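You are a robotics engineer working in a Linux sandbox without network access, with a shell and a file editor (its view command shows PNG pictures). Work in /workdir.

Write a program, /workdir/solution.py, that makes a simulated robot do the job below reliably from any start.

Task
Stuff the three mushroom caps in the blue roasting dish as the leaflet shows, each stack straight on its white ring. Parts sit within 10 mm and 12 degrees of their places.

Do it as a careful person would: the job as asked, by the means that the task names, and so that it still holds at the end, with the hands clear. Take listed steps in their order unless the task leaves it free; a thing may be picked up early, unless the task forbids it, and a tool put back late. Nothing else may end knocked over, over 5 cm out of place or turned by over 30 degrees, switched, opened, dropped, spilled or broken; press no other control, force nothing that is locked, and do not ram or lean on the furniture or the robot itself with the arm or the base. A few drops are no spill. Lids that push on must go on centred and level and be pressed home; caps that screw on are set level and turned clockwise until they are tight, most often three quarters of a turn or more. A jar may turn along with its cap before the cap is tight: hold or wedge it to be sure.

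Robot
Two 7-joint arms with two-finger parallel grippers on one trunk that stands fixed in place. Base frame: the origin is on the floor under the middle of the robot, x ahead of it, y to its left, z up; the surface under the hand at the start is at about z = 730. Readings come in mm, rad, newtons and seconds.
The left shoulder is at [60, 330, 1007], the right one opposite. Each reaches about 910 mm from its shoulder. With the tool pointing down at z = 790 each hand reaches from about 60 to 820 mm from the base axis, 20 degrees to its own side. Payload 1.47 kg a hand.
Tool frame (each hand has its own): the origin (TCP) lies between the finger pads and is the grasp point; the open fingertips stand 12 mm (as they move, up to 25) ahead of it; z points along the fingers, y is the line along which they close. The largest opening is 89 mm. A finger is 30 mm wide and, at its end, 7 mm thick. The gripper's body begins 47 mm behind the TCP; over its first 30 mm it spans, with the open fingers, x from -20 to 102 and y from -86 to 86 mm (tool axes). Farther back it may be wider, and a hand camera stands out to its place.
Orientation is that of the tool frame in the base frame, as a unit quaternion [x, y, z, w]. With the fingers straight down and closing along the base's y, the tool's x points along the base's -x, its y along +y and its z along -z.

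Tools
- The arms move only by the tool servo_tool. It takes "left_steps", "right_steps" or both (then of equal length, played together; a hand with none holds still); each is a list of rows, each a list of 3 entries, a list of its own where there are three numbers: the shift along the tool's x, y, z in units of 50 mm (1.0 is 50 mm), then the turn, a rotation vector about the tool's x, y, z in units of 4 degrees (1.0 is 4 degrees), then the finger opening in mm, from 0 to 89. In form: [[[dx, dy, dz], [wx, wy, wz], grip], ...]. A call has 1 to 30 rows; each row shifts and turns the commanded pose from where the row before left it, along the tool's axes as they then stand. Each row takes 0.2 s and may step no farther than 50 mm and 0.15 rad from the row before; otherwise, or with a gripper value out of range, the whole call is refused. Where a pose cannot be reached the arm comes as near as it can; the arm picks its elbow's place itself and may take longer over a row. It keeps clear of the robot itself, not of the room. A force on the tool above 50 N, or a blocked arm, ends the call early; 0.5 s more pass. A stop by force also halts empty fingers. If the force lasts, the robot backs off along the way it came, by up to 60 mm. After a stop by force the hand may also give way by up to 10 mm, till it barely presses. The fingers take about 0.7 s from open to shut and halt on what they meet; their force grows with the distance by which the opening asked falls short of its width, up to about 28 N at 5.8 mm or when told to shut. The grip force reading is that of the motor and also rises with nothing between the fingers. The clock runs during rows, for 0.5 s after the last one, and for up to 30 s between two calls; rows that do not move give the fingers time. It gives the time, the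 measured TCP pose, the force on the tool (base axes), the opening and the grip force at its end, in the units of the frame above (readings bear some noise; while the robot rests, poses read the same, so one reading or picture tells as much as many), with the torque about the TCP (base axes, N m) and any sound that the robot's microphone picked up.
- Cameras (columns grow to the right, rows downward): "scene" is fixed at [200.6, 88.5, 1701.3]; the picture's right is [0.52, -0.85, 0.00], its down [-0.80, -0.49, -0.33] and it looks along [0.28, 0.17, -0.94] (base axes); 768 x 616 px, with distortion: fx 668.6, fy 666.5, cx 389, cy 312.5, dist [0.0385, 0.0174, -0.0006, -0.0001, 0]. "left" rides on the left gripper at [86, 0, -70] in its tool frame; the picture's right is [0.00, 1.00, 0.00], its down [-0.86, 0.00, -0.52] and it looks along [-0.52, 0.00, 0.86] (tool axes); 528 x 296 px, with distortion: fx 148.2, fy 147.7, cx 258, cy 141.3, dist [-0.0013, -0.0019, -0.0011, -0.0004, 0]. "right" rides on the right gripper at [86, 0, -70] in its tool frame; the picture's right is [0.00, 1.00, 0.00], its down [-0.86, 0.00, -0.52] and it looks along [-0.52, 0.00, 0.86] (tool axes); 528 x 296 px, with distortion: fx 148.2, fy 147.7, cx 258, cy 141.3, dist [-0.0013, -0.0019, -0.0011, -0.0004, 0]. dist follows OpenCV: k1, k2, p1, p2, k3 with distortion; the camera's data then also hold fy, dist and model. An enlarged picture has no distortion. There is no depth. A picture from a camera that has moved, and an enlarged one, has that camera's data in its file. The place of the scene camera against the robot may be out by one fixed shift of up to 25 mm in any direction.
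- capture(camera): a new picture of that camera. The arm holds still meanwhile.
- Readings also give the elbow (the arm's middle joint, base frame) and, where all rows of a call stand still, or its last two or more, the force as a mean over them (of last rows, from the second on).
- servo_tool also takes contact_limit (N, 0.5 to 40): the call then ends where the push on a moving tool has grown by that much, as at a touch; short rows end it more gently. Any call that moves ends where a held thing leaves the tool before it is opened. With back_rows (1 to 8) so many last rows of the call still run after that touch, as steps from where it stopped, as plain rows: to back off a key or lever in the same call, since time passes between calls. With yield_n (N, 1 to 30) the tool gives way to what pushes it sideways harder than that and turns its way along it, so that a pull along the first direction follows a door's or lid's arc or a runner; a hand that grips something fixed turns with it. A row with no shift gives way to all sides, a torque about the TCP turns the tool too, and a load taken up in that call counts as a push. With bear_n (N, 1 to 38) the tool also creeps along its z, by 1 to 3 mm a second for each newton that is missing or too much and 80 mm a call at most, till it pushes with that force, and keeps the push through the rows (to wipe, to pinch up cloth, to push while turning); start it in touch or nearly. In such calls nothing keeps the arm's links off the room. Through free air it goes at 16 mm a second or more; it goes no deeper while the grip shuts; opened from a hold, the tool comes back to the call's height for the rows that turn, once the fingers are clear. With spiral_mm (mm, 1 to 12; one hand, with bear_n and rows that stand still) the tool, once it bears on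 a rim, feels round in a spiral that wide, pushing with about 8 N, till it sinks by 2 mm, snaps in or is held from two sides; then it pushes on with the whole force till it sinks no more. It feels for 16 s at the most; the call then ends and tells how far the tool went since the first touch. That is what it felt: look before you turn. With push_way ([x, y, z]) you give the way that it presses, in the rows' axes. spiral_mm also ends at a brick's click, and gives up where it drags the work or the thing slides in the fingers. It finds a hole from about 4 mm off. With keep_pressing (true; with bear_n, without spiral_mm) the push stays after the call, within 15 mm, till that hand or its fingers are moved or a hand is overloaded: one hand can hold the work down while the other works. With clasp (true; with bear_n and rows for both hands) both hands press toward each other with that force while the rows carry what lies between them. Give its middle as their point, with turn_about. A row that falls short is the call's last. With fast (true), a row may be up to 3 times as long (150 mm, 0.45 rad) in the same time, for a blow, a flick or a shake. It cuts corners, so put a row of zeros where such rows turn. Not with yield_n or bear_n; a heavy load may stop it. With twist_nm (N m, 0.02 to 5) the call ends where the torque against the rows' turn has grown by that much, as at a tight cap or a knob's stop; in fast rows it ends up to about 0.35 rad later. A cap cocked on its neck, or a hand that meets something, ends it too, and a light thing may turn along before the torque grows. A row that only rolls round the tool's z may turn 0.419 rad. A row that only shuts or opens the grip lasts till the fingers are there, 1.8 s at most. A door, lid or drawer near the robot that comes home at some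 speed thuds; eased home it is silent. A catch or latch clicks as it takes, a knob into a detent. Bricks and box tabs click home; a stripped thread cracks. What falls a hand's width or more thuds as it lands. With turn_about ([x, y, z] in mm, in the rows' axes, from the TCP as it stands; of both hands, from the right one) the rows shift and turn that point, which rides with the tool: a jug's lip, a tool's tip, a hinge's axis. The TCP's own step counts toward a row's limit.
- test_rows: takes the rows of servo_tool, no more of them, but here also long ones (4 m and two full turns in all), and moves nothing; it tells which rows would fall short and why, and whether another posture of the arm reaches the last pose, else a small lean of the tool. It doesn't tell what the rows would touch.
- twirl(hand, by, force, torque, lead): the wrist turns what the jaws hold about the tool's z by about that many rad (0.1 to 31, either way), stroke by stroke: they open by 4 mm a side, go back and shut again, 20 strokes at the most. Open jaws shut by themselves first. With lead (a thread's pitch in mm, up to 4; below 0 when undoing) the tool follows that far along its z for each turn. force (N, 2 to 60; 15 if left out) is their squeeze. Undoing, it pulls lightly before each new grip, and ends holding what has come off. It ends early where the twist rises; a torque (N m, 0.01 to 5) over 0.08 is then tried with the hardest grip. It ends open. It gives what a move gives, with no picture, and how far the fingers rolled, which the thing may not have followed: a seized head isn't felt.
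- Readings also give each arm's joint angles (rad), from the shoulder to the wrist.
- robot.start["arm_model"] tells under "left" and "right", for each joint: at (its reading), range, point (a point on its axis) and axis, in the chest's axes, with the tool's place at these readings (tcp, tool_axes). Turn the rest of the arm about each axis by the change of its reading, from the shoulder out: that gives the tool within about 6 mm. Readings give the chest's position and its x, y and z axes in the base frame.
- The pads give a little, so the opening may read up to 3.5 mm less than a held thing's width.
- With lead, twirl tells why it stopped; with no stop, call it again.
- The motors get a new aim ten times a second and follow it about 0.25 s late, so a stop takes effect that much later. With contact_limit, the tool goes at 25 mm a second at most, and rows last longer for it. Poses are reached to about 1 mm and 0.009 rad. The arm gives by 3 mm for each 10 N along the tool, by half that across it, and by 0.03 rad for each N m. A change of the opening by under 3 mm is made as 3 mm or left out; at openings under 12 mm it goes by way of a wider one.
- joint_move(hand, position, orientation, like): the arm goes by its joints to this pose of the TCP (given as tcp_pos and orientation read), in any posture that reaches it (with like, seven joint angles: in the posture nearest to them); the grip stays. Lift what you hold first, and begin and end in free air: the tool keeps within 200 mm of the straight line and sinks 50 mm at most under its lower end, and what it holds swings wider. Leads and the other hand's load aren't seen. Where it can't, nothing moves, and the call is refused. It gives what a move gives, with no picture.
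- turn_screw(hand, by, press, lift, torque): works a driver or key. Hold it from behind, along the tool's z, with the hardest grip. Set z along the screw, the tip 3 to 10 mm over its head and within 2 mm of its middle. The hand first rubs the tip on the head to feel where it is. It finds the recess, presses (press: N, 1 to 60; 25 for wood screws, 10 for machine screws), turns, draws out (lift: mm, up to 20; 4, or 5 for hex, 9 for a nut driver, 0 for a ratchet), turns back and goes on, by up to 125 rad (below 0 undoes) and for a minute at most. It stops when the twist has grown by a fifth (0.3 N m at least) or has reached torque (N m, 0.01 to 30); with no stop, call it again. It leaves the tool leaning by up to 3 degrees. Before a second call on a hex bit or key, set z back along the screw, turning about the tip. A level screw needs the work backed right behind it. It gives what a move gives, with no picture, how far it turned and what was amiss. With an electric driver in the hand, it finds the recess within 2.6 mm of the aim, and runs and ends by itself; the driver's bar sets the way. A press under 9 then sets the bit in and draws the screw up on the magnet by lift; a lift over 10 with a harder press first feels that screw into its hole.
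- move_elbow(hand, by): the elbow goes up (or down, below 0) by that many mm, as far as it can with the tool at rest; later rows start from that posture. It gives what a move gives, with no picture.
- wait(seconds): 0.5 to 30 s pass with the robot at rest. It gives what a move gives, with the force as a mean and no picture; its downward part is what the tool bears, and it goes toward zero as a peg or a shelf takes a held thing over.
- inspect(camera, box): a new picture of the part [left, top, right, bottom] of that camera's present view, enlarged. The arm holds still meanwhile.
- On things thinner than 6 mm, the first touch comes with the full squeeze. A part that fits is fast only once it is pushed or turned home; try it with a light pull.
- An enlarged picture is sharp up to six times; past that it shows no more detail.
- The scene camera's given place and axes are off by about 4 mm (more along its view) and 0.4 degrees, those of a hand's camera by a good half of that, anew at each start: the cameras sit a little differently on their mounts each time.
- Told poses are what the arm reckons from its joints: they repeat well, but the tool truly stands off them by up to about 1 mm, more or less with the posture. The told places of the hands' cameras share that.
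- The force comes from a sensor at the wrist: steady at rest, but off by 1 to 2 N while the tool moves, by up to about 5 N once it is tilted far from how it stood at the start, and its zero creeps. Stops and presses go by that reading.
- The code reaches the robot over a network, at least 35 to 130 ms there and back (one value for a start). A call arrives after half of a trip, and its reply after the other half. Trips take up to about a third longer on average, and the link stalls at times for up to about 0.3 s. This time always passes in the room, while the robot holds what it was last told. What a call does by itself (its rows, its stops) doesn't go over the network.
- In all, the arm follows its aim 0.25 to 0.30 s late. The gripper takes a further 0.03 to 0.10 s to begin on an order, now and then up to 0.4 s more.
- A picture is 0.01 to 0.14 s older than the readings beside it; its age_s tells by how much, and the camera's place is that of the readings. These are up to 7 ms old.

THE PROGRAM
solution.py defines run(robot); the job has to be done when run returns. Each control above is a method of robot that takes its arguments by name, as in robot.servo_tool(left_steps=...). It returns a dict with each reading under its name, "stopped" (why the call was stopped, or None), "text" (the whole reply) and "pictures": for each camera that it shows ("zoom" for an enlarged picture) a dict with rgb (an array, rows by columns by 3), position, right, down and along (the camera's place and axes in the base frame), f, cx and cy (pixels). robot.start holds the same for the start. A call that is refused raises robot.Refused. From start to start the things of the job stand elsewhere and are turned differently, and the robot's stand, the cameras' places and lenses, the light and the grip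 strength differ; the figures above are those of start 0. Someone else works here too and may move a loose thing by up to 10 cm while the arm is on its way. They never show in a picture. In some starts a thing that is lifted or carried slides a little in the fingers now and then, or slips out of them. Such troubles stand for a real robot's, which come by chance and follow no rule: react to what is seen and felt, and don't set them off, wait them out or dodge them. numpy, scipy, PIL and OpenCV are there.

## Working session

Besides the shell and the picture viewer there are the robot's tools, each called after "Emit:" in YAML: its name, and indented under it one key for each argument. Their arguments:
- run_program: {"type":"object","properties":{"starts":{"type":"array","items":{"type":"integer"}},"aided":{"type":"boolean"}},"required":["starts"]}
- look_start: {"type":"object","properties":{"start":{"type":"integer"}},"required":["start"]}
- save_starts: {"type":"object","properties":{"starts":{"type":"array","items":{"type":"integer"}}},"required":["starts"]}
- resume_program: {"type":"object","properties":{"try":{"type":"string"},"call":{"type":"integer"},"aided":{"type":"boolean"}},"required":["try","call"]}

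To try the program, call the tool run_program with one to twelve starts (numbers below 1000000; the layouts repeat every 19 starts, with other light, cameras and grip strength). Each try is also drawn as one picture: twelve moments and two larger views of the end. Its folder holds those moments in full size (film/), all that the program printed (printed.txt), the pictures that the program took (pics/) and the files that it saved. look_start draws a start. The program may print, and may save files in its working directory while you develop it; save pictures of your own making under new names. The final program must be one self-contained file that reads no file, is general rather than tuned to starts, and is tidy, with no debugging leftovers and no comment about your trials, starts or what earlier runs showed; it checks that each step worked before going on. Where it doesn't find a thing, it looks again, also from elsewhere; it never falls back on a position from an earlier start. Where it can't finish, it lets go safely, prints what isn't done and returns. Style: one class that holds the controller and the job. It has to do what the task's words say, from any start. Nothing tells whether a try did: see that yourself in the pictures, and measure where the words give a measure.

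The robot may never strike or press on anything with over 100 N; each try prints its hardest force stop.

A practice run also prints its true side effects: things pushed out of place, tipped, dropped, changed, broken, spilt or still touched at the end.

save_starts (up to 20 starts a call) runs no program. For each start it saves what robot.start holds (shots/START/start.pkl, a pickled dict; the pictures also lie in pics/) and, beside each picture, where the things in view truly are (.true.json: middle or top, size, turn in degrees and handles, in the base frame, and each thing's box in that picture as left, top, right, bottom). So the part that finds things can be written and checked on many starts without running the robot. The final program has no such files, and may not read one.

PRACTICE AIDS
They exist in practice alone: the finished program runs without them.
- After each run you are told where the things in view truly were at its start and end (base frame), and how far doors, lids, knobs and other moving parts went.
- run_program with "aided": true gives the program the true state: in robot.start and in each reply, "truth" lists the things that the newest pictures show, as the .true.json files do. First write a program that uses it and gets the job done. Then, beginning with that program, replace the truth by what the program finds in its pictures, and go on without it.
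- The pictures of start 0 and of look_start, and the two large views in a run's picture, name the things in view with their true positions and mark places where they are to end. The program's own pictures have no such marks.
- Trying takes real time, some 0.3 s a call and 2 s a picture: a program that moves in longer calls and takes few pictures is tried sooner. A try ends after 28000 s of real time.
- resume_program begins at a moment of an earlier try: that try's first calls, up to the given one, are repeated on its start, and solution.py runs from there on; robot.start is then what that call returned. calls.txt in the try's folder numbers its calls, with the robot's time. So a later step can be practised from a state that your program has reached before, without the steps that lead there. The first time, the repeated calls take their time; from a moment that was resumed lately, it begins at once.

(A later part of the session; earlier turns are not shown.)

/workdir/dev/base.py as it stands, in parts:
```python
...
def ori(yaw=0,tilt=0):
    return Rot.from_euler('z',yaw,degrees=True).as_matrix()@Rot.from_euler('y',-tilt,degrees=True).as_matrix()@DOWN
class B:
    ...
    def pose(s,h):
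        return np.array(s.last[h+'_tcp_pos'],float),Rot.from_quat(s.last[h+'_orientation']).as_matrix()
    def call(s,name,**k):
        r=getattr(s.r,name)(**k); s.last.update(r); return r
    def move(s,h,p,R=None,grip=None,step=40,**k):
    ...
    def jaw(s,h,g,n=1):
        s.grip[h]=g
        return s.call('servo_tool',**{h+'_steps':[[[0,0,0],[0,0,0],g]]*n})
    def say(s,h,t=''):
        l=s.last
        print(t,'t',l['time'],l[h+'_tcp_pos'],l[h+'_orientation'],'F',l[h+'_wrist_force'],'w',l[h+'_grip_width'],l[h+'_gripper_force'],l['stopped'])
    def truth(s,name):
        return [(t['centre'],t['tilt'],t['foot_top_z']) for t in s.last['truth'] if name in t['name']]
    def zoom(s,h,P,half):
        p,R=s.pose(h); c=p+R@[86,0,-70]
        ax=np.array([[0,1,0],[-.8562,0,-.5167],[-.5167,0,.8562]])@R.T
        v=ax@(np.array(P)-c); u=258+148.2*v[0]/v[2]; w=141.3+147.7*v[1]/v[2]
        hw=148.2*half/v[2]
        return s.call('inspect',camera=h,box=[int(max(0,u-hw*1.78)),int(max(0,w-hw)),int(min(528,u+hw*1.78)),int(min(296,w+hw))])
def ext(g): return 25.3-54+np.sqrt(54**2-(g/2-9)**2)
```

```bash
cd /workdir && cat dev/vis.py && cat dev/data.py && cat dev/tile.py
```

```text
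from types import SimpleNamespace as Record
import cv2
import numpy as np

TABLE = 730.0
UP = np.array([0.0, 0.0, 1.0])
SHAPES = {
    "cap": Record(radius=48.0, height=31.0, rounding=0.0, circles=[(38.8, 9.5)]),
    "patty": Record(radius=28.0, height=19.0, rounding=5.0, circles=[]),
    "tomato": Record(radius=25.0, height=13.2, rounding=1.0, circles=[]),
    "cheese": Record(radius=19.9, height=16.0, rounding=2.0, circles=[(19.9, 7.0)]),
    "ring": Record(radius=38.0, height=4.0, rounding=0.0, circles=[(38.0, 2.0), (29.0, -2.0)]),
}
def unit(v):
    return v / np.maximum(np.linalg.norm(v, axis=-1, keepdims=True), 1e-9)
def soft(x, width):
    return 0.5 + 0.5 * np.tanh(x / width)
def tip_reach(opening):
    return np.sqrt(54.0 ** 2 - (opening / 2 - 9) ** 2) - 28.7

class V:
    @staticmethod
    def project(view, points):
        local = (np.asarray(points) - view.position) @ view.axes.T
        depth = np.maximum(local[..., 2], 1.0)
        x, y = local[..., 0] / depth, local[..., 1] / depth
        r2 = np.minimum(x * x + y * y, 5.0)
        gain = 1 + view.dist[0] * r2 + view.dist[1] * r2 * r2
        return np.stack([view.cx + view.fx * x * gain, view.cy + view.fy * y * gain], -1)

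    def sample(self, view, image, points):
        pixels = self.project(view, points).astype(np.float32)
        return cv2.remap(image, pixels, None, cv2.INTER_LINEAR)

    def make_view(self, picture, pose=None, opening=0.0):
        view = Record(position=np.array(picture["position"], float), rgb=picture["rgb"],
                      axes=np.array([picture[k] for k in ("right", "down", "along")], float),
                      fx=picture["f"], fy=picture.get("fy", picture["f"]), cx=picture["cx"],
                      cy=picture["cy"], dist=picture.get("dist", (0, 0)))
        red, green, blue = np.log(picture["rgb"].astype(np.float32) + 10).transpose(2, 0, 1)
        view.tone = np.dstack([(red + green + blue) / 3, red + blue - 2 * green, red - blue])
        view.clear = np.ones(red.shape, np.float32)
        if pose is not None:
            gap, tip = opening / 2, tip_reach(opening)
            hulls = [[(x, y, z) for x in (-20, 32) for y in (-62, 62) for z in (-46, -56)]]
            for side in (-1, 1):
                pad = [(gap - 1, tip + 1), (gap + 9, tip + 1), (gap - 1, tip - 50), (gap + 19, tip - 32)]
                link = [(gap - 3, tip - 50), (gap + 22, tip - 34), (85, -50), (20, -50)]
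                hulls += [[(x, side * y, z) for x in (-17, 17) for y, z in part] for part in (pad, link)]
            for hull in hulls:
                pixels = self.project(view, pose[0] + np.array(hull) @ pose[1].T)
                cv2.fillConvexPoly(view.clear, cv2.convexHull(pixels.astype(np.int32)), 0)
        return view

    @staticmethod
    def likeness(kind, tone):
        light, rose, warm = tone[..., 0], tone[..., 1], tone[..., 2]
        if kind in ("patty", "tomato"):
            return soft(rose - 0.27, 0.1) * soft(warm - 0.2, 0.1)
        if kind == "dish":
            return soft(-0.3 - warm, 0.1) * soft(0.35 - rose, 0.1)
        limit = 0.28 if kind == "cap" else 0.17
        return soft(limit - warm, 0.08) * soft(warm + 0.28, 0.08) * soft(0.13 - rose, 0.06) * soft(light - 4.45, 0.25)

    def top_view(self, view, centre, reach, height, step):
        ticks = [c + np.arange(-r, r + 1e-6, step) for c, r in zip(centre, reach)]
        x, y = np.meshgrid(*ticks, indexing="ij")
        grid = np.dstack([x, y, np.full_like(x, height)])
        clear = self.sample(view, view.clear, grid) > 0.99
        return grid, self.sample(view, view.tone, grid), clear.astype(np.float32)

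    def spot(self, view, centre, reach, height=TABLE + 22):
        step = 2.0
        grid, tone, clear = self.top_view(view, centre, np.add(reach, 50), height, step)
        radii = step * np.hypot(*np.mgrid[-30:31, -30:31])
        def mean(image, inner, outer):
            kernel = ((radii >= inner) & (radii <= outer)).astype(np.float32)
            kernel /= kernel.sum()
            seen = cv2.filter2D(clear, -1, kernel, borderType=cv2.BORDER_CONSTANT)
            total = cv2.filter2D(image * clear, -1, kernel, borderType=cv2.BORDER_CONSTANT)
            return np.where(seen > 0.6, total / np.maximum(seen, 0.6), np.nan)
        red, white, pale = (self.likeness(k, tone) for k in ("patty", "cheese", "cap"))
        light = tone[..., 0]
        lip = mean(light, 24, 33) - mean(light, 40, 46)
        redness = mean((tone[..., 1] + tone[..., 2]) / 2, 0, 22)
        scores = {
            "red": np.minimum(mean(red, 0, 20) + 0.25, mean(red, 18, 26) + 0.1).clip(0, 1) - mean(red, 33, 41),
            "cheese": np.minimum(mean(white, 0, 10), mean(white, 10, 18)) - mean(white, 25, 33),
            "cap": np.minimum(mean(pale, 0, 18), mean(pale, 18, 35)) * np.tanh(2 * lip) - mean(pale, 41, 46) / 2,
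        }
        found = []
        for kind, score in scores.items():
            score = np.nan_to_num(score).astype(np.float32)
            peaks = (score == cv2.dilate(score, np.ones((19, 19)))) & (score > 0.3)
            for i, j in np.argwhere(peaks):
                name = kind if kind != "red" else "tomato" if redness[i, j] > 0.66 else "patty"
                found.append(Record(kind=name, centre=grid[i, j], score=float(score[i, j]), redness=redness[i,j]))
        return found

    @staticmethod
    def outline(kind, view, centres, normals, count=40):
        """Points on the edges of a round part as the view sees them, and the way outward."""
        shape = SHAPES[kind]
        centre, normal = centres[:, None], normals[:, None]
        angle = np.arange(count)[:, None] * 2 * np.pi / count
        def around(axis):
            first = unit(np.cross(axis, view.axes[1] + 0.3 * view.axes[2]))
            return np.cos(angle) * first + np.sin(angle) * np.cross(axis, first)
        points, outward = [], []
        if shape.rounding:
            sight = centre - view.position
            distance = np.linalg.norm(sight, axis=-1, keepdims=True)
            sight = sight / distance
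            lean = shape.radius / distance
            out = around(sight) * np.sqrt(1 - lean ** 2) - sight * lean
            rise = (out * normal).sum(-1, keepdims=True)
            points.append(centre + (shape.radius - shape.rounding) * unit(out - rise * normal)
                          + (shape.height / 2 - shape.rounding) * np.sign(rise) * normal
                          + shape.rounding * out)
            outward.append(out)
        for radius, height in shape.circles:
            out = around(normal)
            points.append(centre + radius * out + height * normal)
            outward.append(out)
        return np.concatenate(points, 1), np.concatenate(outward, 1)

    def edge_image(self, kind, view, centre, blur):
        depth = (centre - view.position) @ view.axes[2]
        layers = np.dstack([view.tone, self.likeness(kind, view.tone)]).astype(np.float32)
        return cv2.GaussianBlur(layers, (0, 0), max(0.7 * blur * view.fx / depth, 0.7))

    def edge_scores(self, kind, view, image, centres, normals, gap):
        points, outward = self.outline(kind, view, centres, normals)
        inner, outer = points - gap * outward, points + gap * outward
        step = self.sample(view, image, inner) - self.sample(view, image, outer)
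        strength = np.linalg.norm(step[..., :3] * WEIGHTS[kind], axis=-1)
        score = strength / (strength + 0.25) + LIKE[kind] * step[..., 3]
        clear = np.minimum(self.sample(view, view.clear, inner), self.sample(view, view.clear, outer))
        return score, clear

    def fit(self, kind, views, centre, normal=UP, spread=(6, 6, 6, 0.25, 0.25), prior=None):
        rng = np.random.default_rng(0)
        def unpack(states):
            return states[:, :3], unit(np.c_[states[:, 3:], np.ones(len(states))])
        start = np.r_[centre, normal[:2] / normal[2]]
        states = start + rng.normal(size=(1500, 5)) * spread
        for gap, rounds in ((3.0, 3), (1.5, 3), (0.7, 4)):
            images = [self.edge_image(kind, view, start[:3], gap) for view in views]
            for _ in range(rounds):
                centres, normals = unpack(states)
                total = weight = 0
                for view, image in zip(views, images):
                    score, clear = self.edge_scores(kind, view, image, centres, normals, gap)
                    total = total + (score * clear + 0.3 * (1 - clear)).mean(1)
                quality = total / len(views)
                merit = quality - (prior(centres, normals) if prior else 0)
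                order = np.argsort(-merit)
                elite, best, result = states[order[:30]], states[order[:1]], quality[order[0]]
                cov = np.cov(elite.T) * 0.6 + np.diag((np.minimum(spread, [gap / 6] * 3 + [gap / 100] * 2)) ** 2)
                states = np.r_[elite[:8], elite[rng.integers(0, 15, 300)] + rng.multivariate_normal(np.zeros(5), cov, 300)]
        centres, normals = unpack(best)
        return Record(kind=kind, centre=centres[0], normal=normals[0], quality=float(result))

    def mount_error(self, view, pose, opening):
        """How far the hand camera sits off its told place (tool axes), from the fingers' edges."""
        gap, tip = opening / 2 + 0.75, tip_reach(opening)
        edges = [((15, gap + 2.5, tip), (15, gap + 6, tip), (0.5, 0, 0.5)),
                 ((10, gap, tip - 0.8), (-11, gap, tip - 0.8), (0, -1, 0)),
                 ((15, gap + 7, tip - 3), (15, gap + 7, tip - 15), (0, 1, 0)),
                 ((-15, gap, tip - 5), (-15, gap, tip - 20), (0, -1, 0))]
        points = np.concatenate([np.linspace(a, b, 8) for a, b, _ in edges])
        outward = np.repeat([out for _, _, out in edges], 8, axis=0)
        points, outward = (np.r_[a, a * [1, -1, 1]] @ pose[1].T for a in (points, outward))
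        cube = np.stack(np.meshgrid(*[np.linspace(-1, 1, 13)] * 3), -1).reshape(-1, 3)
        error = np.zeros(3)
        for span, width in ((9.0, 1.5), (3.0, 0.6), (1.0, 0.4)):
            light = cv2.GaussianBlur(view.rgb.mean(2).astype(np.float32), (0, 0), max(0.7, width * view.fx / 160))
            trials = error + span * cube
            seen = pose[0] + points - (trials @ pose[1].T)[:, None]
            inner, outer = (self.sample(view, light, seen + k * width * outward) for k in (-1, 1))
            contrast = ((outer - inner) / (self.sample(view, light, seen + 3 * outward) + 30)).clip(-1,1).mean(1)
            error = trials[contrast.argmax()]
        return error, contrast.max()

    def stereo(self, first, second):
        """Points in space from two pictures taken side by side."""
        if (second.position - first.position) @ first.axes[0] < 0:
            first, second = second, first
        base = np.linalg.norm(second.position - first.position)
        right = (second.position - first.position) / base
        down = unit(np.cross(first.axes[2], right))
        rows, columns = np.mgrid[-140:110, -330:270]
        rays = (columns[..., None] * right + rows[..., None] * down) / first.fx + np.cross(right, down)
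        images = [self.sample(v, v.rgb, v.position + 1000 * rays) for v in (first, second)]
        clear = [self.sample(v, cv2.erode(v.clear, np.ones((5, 5)), borderValue=0), v.position + 1000 * rays) > 0.99 for v in (first, second)]
        matcher = cv2.StereoSGBM_create(0, 64, 5, P1=400, P2=2400, disp12MaxDiff=1, uniquenessRatio=12,
                                        speckleWindowSize=40, speckleRange=1)
        shift = matcher.compute(*images) / 16.0
        grey = cv2.GaussianBlur(images[0].mean(2), (0, 0), 1.0)
        texture = cv2.blur(np.abs(cv2.Sobel(grey, -1, 1, 0)) / 8, (5, 5))
        partner = np.take_along_axis(clear[1], (columns + 330 - shift).astype(int).clip(0, 599), 1)
        good = (shift > 5) & (texture > 1.5) & clear[0] & partner
        return first.position + rays[good] * (first.fx * base / shift[good])[:, None]
WEIGHTS={'patty':(.7,1,.7),'tomato':(.3,1,.5),'cheese':(.7,.5,1.5),'cap':(1,1,1),'ring':(1,0,1)}
LIKE={'patty':.3,'tomato':.5,'cheese':.3,'cap':.3,'ring':0}
import pickle,glob,numpy as np,cv2
KIND={'mushroom cap':'cap','lamb patty':'patty','tomato slice':'tomato','goat cheese round':'cheese','roasting dish':'dish'}
def sets():
    for f in sorted(glob.glob('runs/00[56]_*/data.pkl')):
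        log,T=pickle.load(open(f,'rb')); yield f.split('/')[1],log,T
def proj(p,X):
    v=(np.asarray(X,float)-p['position'])@np.array([p['right'],p['down'],p['along']]).T
    x=v[...,0]/v[...,2];y=v[...,1]/v[...,2]
    d=p.get('dist')
    if d is not None:
        r=x*x+y*y;k=1+d[0]*r+d[1]*r*r
        x,y=x*k+2*d[2]*x*y+d[3]*(r+2*x*x),y*k+d[2]*(r+2*y*y)+2*d[3]*x*y
    return np.stack([p['cx']+p['f']*x,p['cy']+p.get('fy',p['f'])*y],-1)
import sys,cv2,numpy as np
def tile(fs,out,cols=3,w=528):
    ims=[]
    for f in fs:
        i=cv2.imread(f) if isinstance(f,str) else f
        i=cv2.resize(i,(w,int(i.shape[0]*w/i.shape[1])),interpolation=cv2.INTER_AREA if i.shape[1]>w else cv2.INTER_CUBIC)
        if isinstance(f,str): cv2.putText(i,f.split('/')[-1][:-4],(4,14),0,.5,(0,255,0),1)
        ims.append(i)
    rows=[]
    for k in range(0,len(ims),cols):
        r=ims[k:k+cols]; H=max(i.shape[0] for i in r)
        r=[np.pad(i,((0,H-i.shape[0]),(0,0),(0,0))) for i in r]
        r+= [r[0]*0]*(cols-len(r))
        rows.append(np.hstack(r))
    cv2.imwrite(out,np.vstack(rows))
if __name__=='__main__':
    tile(sys.argv[4:],sys.argv[1],int(sys.argv[2]),int(sys.argv[3]))
```

```bash
cd /workdir && ls runs/007_start0 runs/007_start0/film runs/007_start0/pics; cat runs/007_start0/calls.txt | cut -c1-220; cat runs/007_start0/printed.txt | cut -c1-400
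```

```text
runs/007_start0:
calls.txt
film
film.png
pics
printed.txt
solution.py

runs/007_start0/film:
00_0s.png
01_8s.png
02_25s.png
03_38s.png
04_49s.png
05_72s.png
06_87s.png
07_106s.png
08_122s.png
09_137s.png
10_165s.png
11_180s.png

runs/007_start0/pics:
000_left.json
000_left.png
000_right.json
000_right.png
000_scene.json
000_scene.png
005_scene.json
005_scene.png
007_scene.json
007_scene.png
1 3.6 s servo_tool
2 5.6 s servo_tool
3 7.5 s servo_tool
4 7.6 s capture
5 11.0 s servo_tool
6 11.1 s capture
7 13.9 s servo_tool
8 14.1 s test_rows
9 17.0 s servo_tool
10 18.6 s servo_tool
11 20.2 s servo_tool
12 21.4 s servo_tool
13 24.5 s servo_tool
14 25.5 s servo_tool
15 26.9 s servo_tool
16 28.3 s servo_tool
17 29.7 s servo_tool
18 38.3 s wait
19 40.3 s servo_tool
20 41.4 s servo_tool
21 42.4 s servo_tool
22 43.5 s servo_tool
23 44.5 s servo_tool
24 45.7 s servo_tool
25 48.8 s servo_tool
26 49.8 s servo_tool
27 51.2 s servo_tool
28 52.2 s servo_tool
29 53.0 s servo_tool
30 61.6 s wait
31 62.6 s servo_tool
32 63.9 s servo_tool
33 65.0 s servo_tool
34 66.0 s servo_tool
35 67.0 s servo_tool
36 69.0 s servo_tool
37 72.1 s servo_tool
38 74.1 s servo_tool
39 75.5 s servo_tool
40 77.1 s servo_tool
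41 78.5 s servo_tool
42 87.1 s wait
43 89.0 s servo_tool
44 90.0 s servo_tool
45 91.0 s servo_tool
46 92.1 s servo_tool
47 93.3 s servo_tool
48 96.5 s servo_tool
49 100.5 s servo_tool
50 101.5 s servo_tool
51 102.9 s servo_tool
52 104.3 s servo_tool
53 106.3 s servo_tool
54 115.0 s wait
55 117.0 s servo_tool
56 118.9 s servo_tool
57 119.9 s servo_tool
58 121.0 s servo_tool
59 122.0 s servo_tool
60 125.2 s servo_tool
61 129.7 s servo_tool
62 130.7 s servo_tool
63 132.1 s servo_tool
64 133.6 s servo_tool
65 135.2 s servo_tool
66 136.8 s servo_tool
67 145.4 s wait
68 147.9 s servo_tool
69 148.9 s servo_tool
70 149.9 s servo_tool
71 151.0 s servo_tool
72 152.2 s servo_tool
73 155.4 s servo_tool
74 158.5 s servo_tool
75 159.9 s servo_tool
76 161.3 s servo_tool
77 162.3 s servo_tool
78 163.4 s servo_tool
79 164.8 s servo_tool
80 173.4 s wait
81 175.5 s servo_tool
82 176.5 s servo_tool
83 177.5 s servo_tool
84 178.6 s servo_tool
85 179.6 s servo_tool
 t 7.5 [480.7, 136.7, 1177.6] [-0.183, 0.963, 0.141, -0.141] F [0.1, -0.7, 0.1] w 88.8 0.1 None
 t 11.0 [559.9, 99.8, 1249.4] [0.0, 0.793, -0.001, 0.609] F [0.8, -0.4, -0.5] w 88.8 0.0 None
{'stopped': None, 'text': 'left hand would fall short: row 2 (row 2: the arm is stretched; short by 135.0 mm and 0.0 rad; no clear posture reaches the last pose from here)', 'left hand would fall short': 'row 2 (row 2: the arm is stretched; short by 135.0 mm and 0.0 rad; no clear posture reaches the last pose from here)'}
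far t 17.0 [450.3, -224.4, 999.5] [-0.001, 1.0, -0.001, -0.002] F [0.7, -0.1, -0.1] w 88.8 0.0 None

right_gripper_force: 0.0
right_joint angles: [-0.11, -0.696, -0.382, 2.442, -0.246, 1.367, -2.278]
right_elbow: [-92.1, -332.9, 1263.0]
left joints allow a turn about the tool's z of: [0.698, -5.411]
chest position: [-0.1, 0.3, 1006.9]
chest axes: [[1.0, 0.0, 0.0], [0.0, 1.0, 0.0], [0.0, 0.0, 1.0]]
back 100 t 18.6 [449.5, -124.1, 1000.1] [-0.001, 1.0, 0.0, -0.003] F [0.3, -0.3, 0.0] w 88.8 0.0 None
patty | 59: 58.8 0.0 | 56: 55.9 0.4 | 53: 53.6 4.3 || 53.6 4.0[-0.1, -0.3, -0.6] again 55.9 0.1
patty | 58: 58.1 0.0 | 55: 55.1 0.2 | 52: 49.6 19.8 || 51.4 0.1[0.1, -0.3, -0.2] again 54.8 0.1
patty | 57: 57.0 0.8 | 54: 54.8 1.9 | 51: 52.5 6.4 || 52.5 6.6[0.4, -0.1, -0.9] again 54.4 0.4
tomato | 55: 55.1 0.0 | 52: 52.5 0.0 | 49: 50.3 2.0 || 48.5 0.1[0.4, -0.2, 0.1] again 51.4 0.0
tomato | 53: 52.9 0.1 | 50: 50.0 0.8 | 47: 48.1 2.7 | 44: 45.5 4.4 || 44.8 1.5[-0.1, -0.1, -0.5] again 50.3 0.1
cheese | 41: 41.1 0.0 | 38: 39.2 1.6 | 35: 39.2 14.2 | 32: 38.9 26.6 || 38.9 26.4[0.2, -0.3, -0.5] again 39.2 3.2
```

View /workdir/start0/pics/000_scene.png

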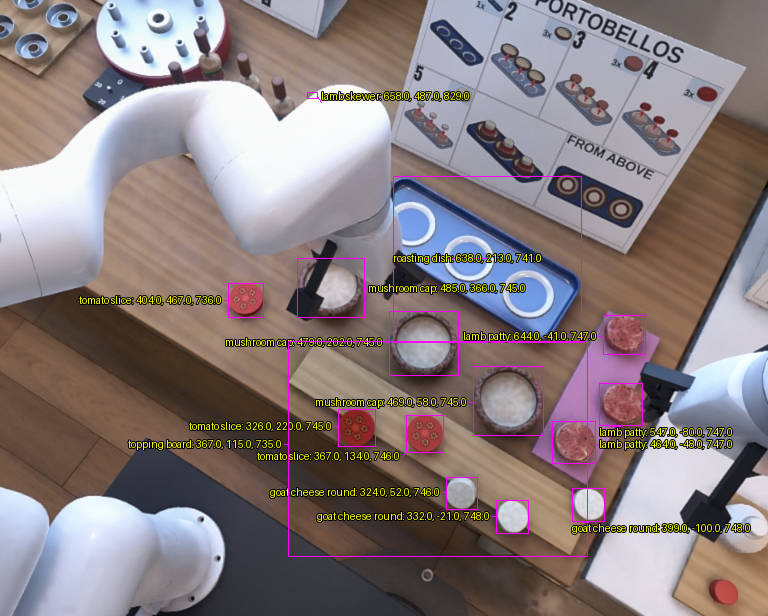

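View /workdir/runs/007_start0/film.png

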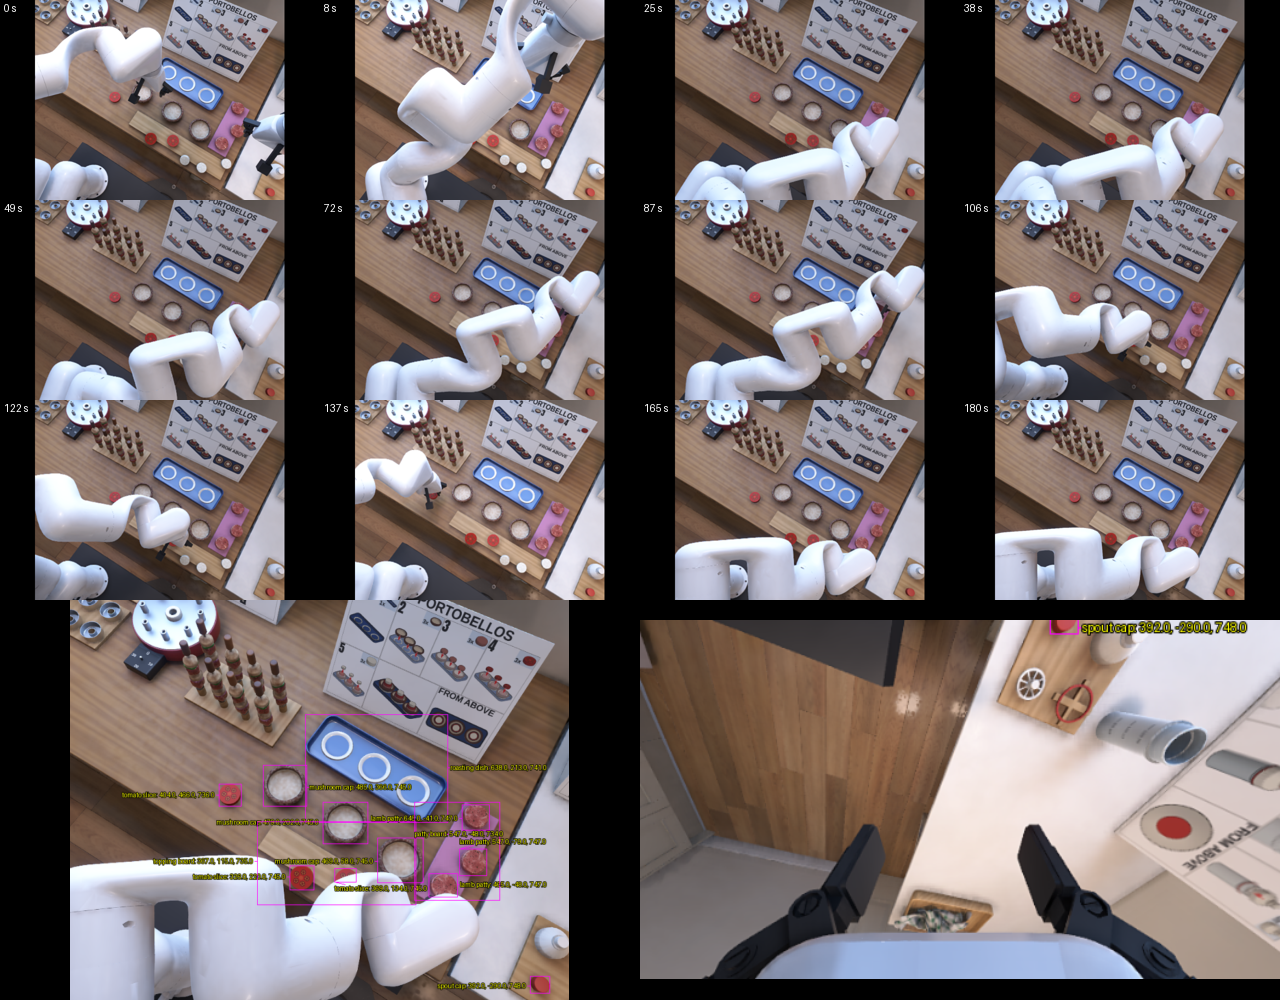

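```bash
cd /workdir && python3 -c "
import json
d=json.load(open('shots/0/pics/000_scene.true.json')) if __import__('os').path.exists('shots/0/pics/000_scene.true.json') else None
print(type(d))
for t in (d if isinstance(d,list) else d.get('things',d)): print(t)
" | cut -c1-330; ls shots/0 shots/0/pics
```

```text
<class 'dict'>
{'name': 'roasting dish', 'centre': [638.0, 213.0, 741.0], 'size': [335.0, 125.0, 22.0], 'yaw': -93.0, 'tilt': 0, 'foot_top_z': [730.0, 752.0], 'box': [393, 176, 581, 342]}
{'name': 'mushroom cap', 'centre': [485.0, 366.0, 745.0], 'size': [97.0, 95.0, 31.0], 'yaw': 91.0, 'tilt': 0, 'foot_top_z': [730.0, 761.0], 'box': [297, 258, 364, 317]}
{'name': 'lamb patty', 'centre': [464.0, -48.0, 747.0], 'size': [57.0, 57.0, 19.0], 'yaw': 89.0, 'tilt': 0, 'foot_top_z': [738.0, 757.0], 'box': [552, 421, 595, 463]}
{'name': 'tomato slice', 'centre': [404.0, 467.0, 736.0], 'size': [52.0, 52.0, 12.0], 'yaw': -14.0, 'tilt': 0, 'foot_top_z': [730.0, 742.0], 'box': [228, 283, 263, 317]}
{'name': 'goat cheese round', 'centre': [324.0, 52.0, 746.0], 'size': [40.0, 40.0, 16.0], 'yaw': -164.0, 'tilt': 31, 'foot_top_z': [727.0, 765.0], 'box': [446, 477, 477, 509]}
{'name': 'mushroom cap', 'centre': [479.0, 202.0, 745.0], 'size': [97.0, 95.0, 31.0], 'yaw': 126.0, 'tilt': 0, 'foot_top_z': [730.0, 761.0], 'box': [389, 311, 458, 375]}
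{'name': 'lamb patty', 'centre': [547.0, -80.0, 747.0], 'size': [57.0, 57.0, 19.0], 'yaw': 8.0, 'tilt': 0, 'foot_top_z': [738.0, 757.0], 'box': [599, 383, 642, 425]}
{'name': 'tomato slice', 'centre': [326.0, 220.0, 745.0], 'size': [52.0, 52.0, 12.0], 'yaw': 149.0, 'tilt': 22, 'foot_top_z': [726.0, 764.0], 'box': [338, 409, 375, 446]}
{'name': 'goat cheese round', 'centre': [332.0, -21.0, 748.0], 'size': [40.0, 40.0, 16.0], 'yaw': -52.0, 'tilt': 0, 'foot_top_z': [740.0, 756.0], 'box': [496, 500, 528, 533]}
{'name': 'mushroom cap', 'centre': [469.0, 58.0, 745.0], 'size': [97.0, 95.0, 31.0], 'yaw': -175.0, 'tilt': 0, 'foot_top_z': [730.0, 761.0], 'box': [473, 366, 543, 435]}
{'name': 'lamb patty', 'centre': [644.0, -41.0, 747.0], 'size': [57.0, 57.0, 19.0], 'yaw': -46.0, 'tilt': 0, 'foot_top_z': [738.0, 757.0], 'box': [603, 315, 645, 354]}
{'name': 'tomato slice', 'centre': [367.0, 134.0, 746.0], 'size': [52.0, 52.0, 12.0], 'yaw': 140.0, 'tilt': 0, 'foot_top_z': [740.0, 752.0], 'box': [406, 415, 443, 452]}
{'name': 'goat cheese round', 'centre': [399.0, -100.0, 748.0], 'size': [40.0, 40.0, 16.0], 'yaw': 163.0, 'tilt': 0, 'foot_top_z': [740.0, 756.0], 'box': [572, 488, 604, 521]}
{'name': 'lamb skewer', 'centre': [594.0, 487.0, 829.0], 'size': [31.0, 29.0, 178.0], 'yaw': 90.0, 'tilt': 2, 'foot_top_z': [739.0, 919.0]}
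{'name': 'topping board', 'centre': [367.0, 115.0, 735.0], 'size': [450.0, 75.0, 10.0], 'yaw': -90.0, 'tilt': 0, 'foot_top_z': [730.0, 740.0], 'box': [288, 341, 587, 556]}
{'name': 'lamb skewer', 'centre': [658.0, 487.0, 829.0], 'size': [31.0, 29.0, 178.0], 'yaw': 137.0, 'tilt': 2, 'foot_top_z': [739.0, 919.0], 'box': [307, 92, 317, 98]}
shots/0:
pics
start.pkl

shots/0/pics:
000_left.json
000_left.png
000_left.true.json
000_right.json
000_right.png
000_right.true.json
000_scene.json
000_scene.png
000_scene.true.json
```

```bash
cd /workdir && cp dev/base.py solution.py && cat >> solution.py <<'EOF'
def run(robot):
    b=B(robot); h='left'; b.grip[h]=55
    b.say(h,'start')
    b.zoom(h,[547,-80,747],50); print(b.truth('patty'))
    r=b.jaw(h,52); b.say(h,'52'); print(r['text'][:200], '...', r['text'][-200:])
    b.zoom(h,[547,-80,747],50); b.say(h); print(b.truth('patty'))
    b.call('wait',seconds=1); b.say(h)
    p,R=b.pose(h); b.move(h,p+[0,0,40],step=10); b.say(h,'lift'); b.zoom(h,[547,-80,770],60); print(b.truth('patty'))
EOF
```

```text
(no output)
```

Emit:
resume_program:
  try: "007_start0"
  call: 27
  aided: true

```text
start 0: the program ran to its end; ended at 56 s after 6 calls; force stops 0; side effects: stuff patty1 is still touched; picture: runs/008_start0/film.png
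truly, at the start (base frame, mm): roasting dish middle [638.0, 213.0, 741.0], turned -93.0 degrees; mushroom cap middle [485.0, 366.0, 745.0], turned 91.0 degrees; lamb patty middle [464.0, -48.0, 747.0], turned 89.0 degrees; tomato slice middle [404.0, 467.0, 736.0], turned -14.0 degrees; goat cheese round middle [324.0, 52.0, 746.0], turned -164.0 degrees; mushroom cap middle [479.0, 202.0, 745.0], turned 126.0 degrees; lamb patty middle [547.0, -80.0, 747.0], turned 8.0 degrees; tomato slice middle [326.0, 220.0, 745.0], turned 149.0 degrees; goat cheese round middle [332.0, -21.0, 748.0], turned -52.0 degrees; mushroom cap middle [469.0, 58.0, 745.0], turned -175.0 degrees; lamb patty middle [644.0, -41.0, 747.0], turned -46.0 degrees; tomato slice middle [367.0, 134.0, 746.0], turned 140.0 degrees; goat cheese round middle [399.0, -100.0, 748.0], turned 163.0 degrees; lamb skewer middle [594.0, 487.0, 829.0], turned 90.0 degrees; topping board middle [367.0, 115.0, 735.0], turned -90.0 degrees; lamb skewer middle [658.0, 487.0, 829.0], turned 137.0 degrees
truly, at the end (base frame, mm): roasting dish middle [638.0, 213.0, 741.0], turned -93.0 degrees; mushroom cap middle [485.0, 366.0, 745.0], turned 91.0 degrees; lamb patty middle [465.0, -48.0, 747.0], turned 89.0 degrees; tomato slice middle [404.0, 467.0, 736.0], turned -14.0 degrees; goat cheese round middle [324.0, 52.0, 746.0], turned -164.0 degrees; mushroom cap middle [479.0, 202.0, 745.0], turned 126.0 degrees; lamb patty middle [546.0, -80.0, 788.0], turned 9.0 degrees; tomato slice middle [326.0, 220.0, 745.0], turned 149.0 degrees; goat cheese round middle [332.0, -21.0, 748.0], turned -52.0 degrees; mushroom cap middle [469.0, 58.0, 745.0], turned -175.0 degrees; lamb patty middle [645.0, -41.0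, 747.0], turned -46.0 degrees; tomato slice middle [367.0, 134.0, 746.0], turned 140.0 degrees; goat cheese round middle [399.0, -100.0, 748.0], turned 163.0 degrees; patty board middle [547.0, -48.0, 734.0], turned -91.0 degrees; shaker lid middle [477.0, -282.0, 766.0], turned 90.0 degrees; spout cap middle [392.0, -290.0, 748.0], turned 90.0 degrees
start t 51.2 [547.0, -79.9, 769.2] [0.0, 1.0, 0.0, 0.001] F [0.0, -0.4, 0.3] w 55.1 0.1 None
[([465.0, -48.0, 747.0], 0, [738.0, 757.0]), ([547.0, -80.0, 747.0], 0, [738.0, 757.0]), ([644.0, -41.0, 747.0], 0, [738.0, 757.0]), ([547.0, -48.0, 734.0], 0, [730.0, 738.0])]
52 t 53.1 [547.0, -79.8, 769.3] [0.0, 1.0, 0.0, 0.001] F [0.3, -0.4, -0.3] w 51.4 0.1 stopped in row 1 (left hand): the held thing left the tool; the commanded pose is now the measured one
time: 53.1
left_tcp_pos: [547.0, -79.8, 769.3]
left_orientation: [0.0, 1.0, 0.0, 0.001]
left_wrist_force: [0.3, -0.4, -0.3]
left_mean force: [0.07, -0.32, 0.04]
left_torque: [0.04, 0.04, 0.0]
left_gri ... est position: [-0.1, 0.3, 1006.9]
chest axes: [[1.0, 0.0, 0.0], [0.0, 1.0, 0.0], [0.0, 0.0, 1.0]]
stopped in row 1 (left hand): the held thing left the tool; the commanded pose is now the measured one
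 t 53.1 [547.0, -79.8, 769.3] [0.0, 1.0, 0.0, 0.001] F [0.3, -0.4, -0.3] w 51.4 0.1 None
[([465.0, -48.0, 747.0], 0, [738.0, 757.0]), ([547.0, -79.0, 747.0], 0, [738.0, 757.0]), ([644.0, -41.0, 747.0], 0, [738.0, 757.0]), ([547.0, -48.0, 734.0], 0, [730.0, 738.0])]
 t 54.9 [547.0, -79.8, 769.3] [0.0, 1.0, 0.0, 0.001] F [-0.1, -0.3, 0.1] w 52.2 1.0 None
lift t 56.3 [546.0, -79.9, 809.6] [0.0, 1.0, 0.0, 0.001] F [0.0, -0.2, -0.8] w 52.2 0.7 None
[([465.0, -48.0, 747.0], 0, [738.0, 757.0]), ([546.0, -80.0, 788.0], 0, [778.0, 798.0]), ([645.0, -41.0, 747.0], 0, [738.0, 757.0]), ([547.0, -48.0, 734.0], 0, [730.0, 738.0])]
```

```bash
cd /workdir && ls runs/008_start0/pics && python3 dev/tile.py /tmp/a.png 2 640 runs/008_start0/pics/*zoom*.png
```

```text
037_zoom.json
037_zoom.png
039_zoom.json
039_zoom.png
043_zoom.json
043_zoom.png
```

View /tmp/a.png

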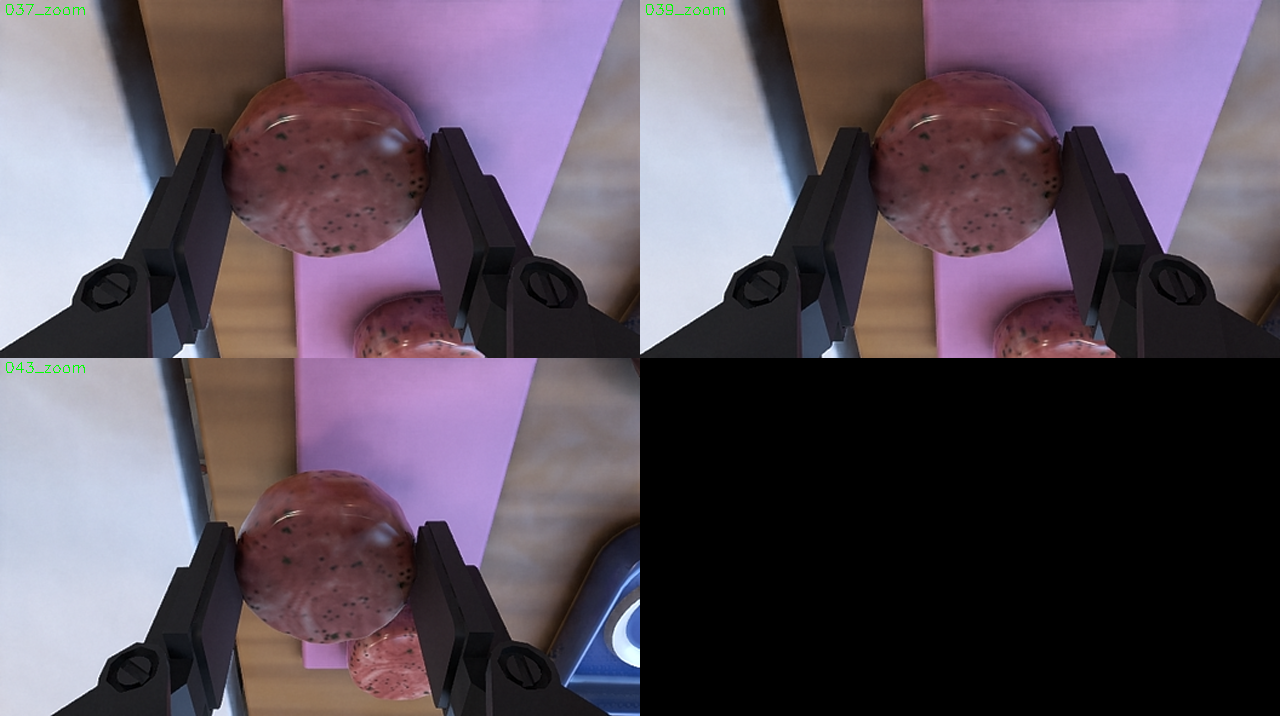

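```bash
cd /workdir && cp dev/base.py solution.py && cat >> solution.py <<'EOF'
def run(robot):
    b=B(robot)
    b.move('right',[250,-570,1020],ori(-90)); b.move('left',[250,570,1020],ori(90))
    b.call('capture',camera='scene'); T=b.last['truth']
    todo=[t for t in T if t['name'] in('lamb patty','tomato slice') and t['tilt']<3]
    for i,t in enumerate(todo):
        c=np.array(t['centre']); h='left' if c[1]>0 else 'right'; s=1 if h=='left' else -1
        if np.hypot(c[0]-60,c[1]-330*s)>700: continue
        dia,ht=t['size'][0],t['size'][2]; top=t['foot_top_z'][1]
        depth=13 if dia>55 else 10.5
        yaw=s*20 if c[1]*s<300 else s*40
        R=ori(yaw); P=list(c[:2])
        b.move(h,P+[900],R,grip=dia+16); b.move(h,P+[810],R)
        b.move(h,P+[top-depth+ext(dia-4)],R,step=10,contact_limit=4)
        txt='%s rel%4.0f'%(t['name'][:4],(yaw+90-t['yaw'])%180)
        def rd():
            l=b.last; return ' %.1f/%.1f%s'%(l[h+'_grip_width'],l[h+'_gripper_force'],'!' if l['stopped'] else '')
        for g in np.arange(dia+1.5,dia-9,-3.2):
            t0=b.last['time']; b.jaw(h,float(g)); txt+=' |%.1f:'%g+rd(); b.call('wait',seconds=1); txt+=rd()
            if b.last[h+'_gripper_force']>2.5: break
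        b.move(h,P+[800],R,step=10); txt+=' ^'+rd()
        for k in (2,6): b.call('wait',seconds=k); txt+=rd()
        b.call('capture',camera=h); q=min((u['centre'] for u in b.last['truth'] if u['name']==t['name']),key=lambda u:np.hypot(*(np.array(u[:2])-c[:2])))
        txt+=' dz%.0f'%(q[2]-c[2]-(800-(top-depth+ext(dia-4))))
        b.move(h,P+[top-depth+ext(dia-4)+1],R,step=5); b.jaw(h,dia+12)
        b.move(h,P+[900],R); b.move(h,[250,570*s,1020],ori(90*s)); print(txt)
EOF
```

```text
(no output)
```

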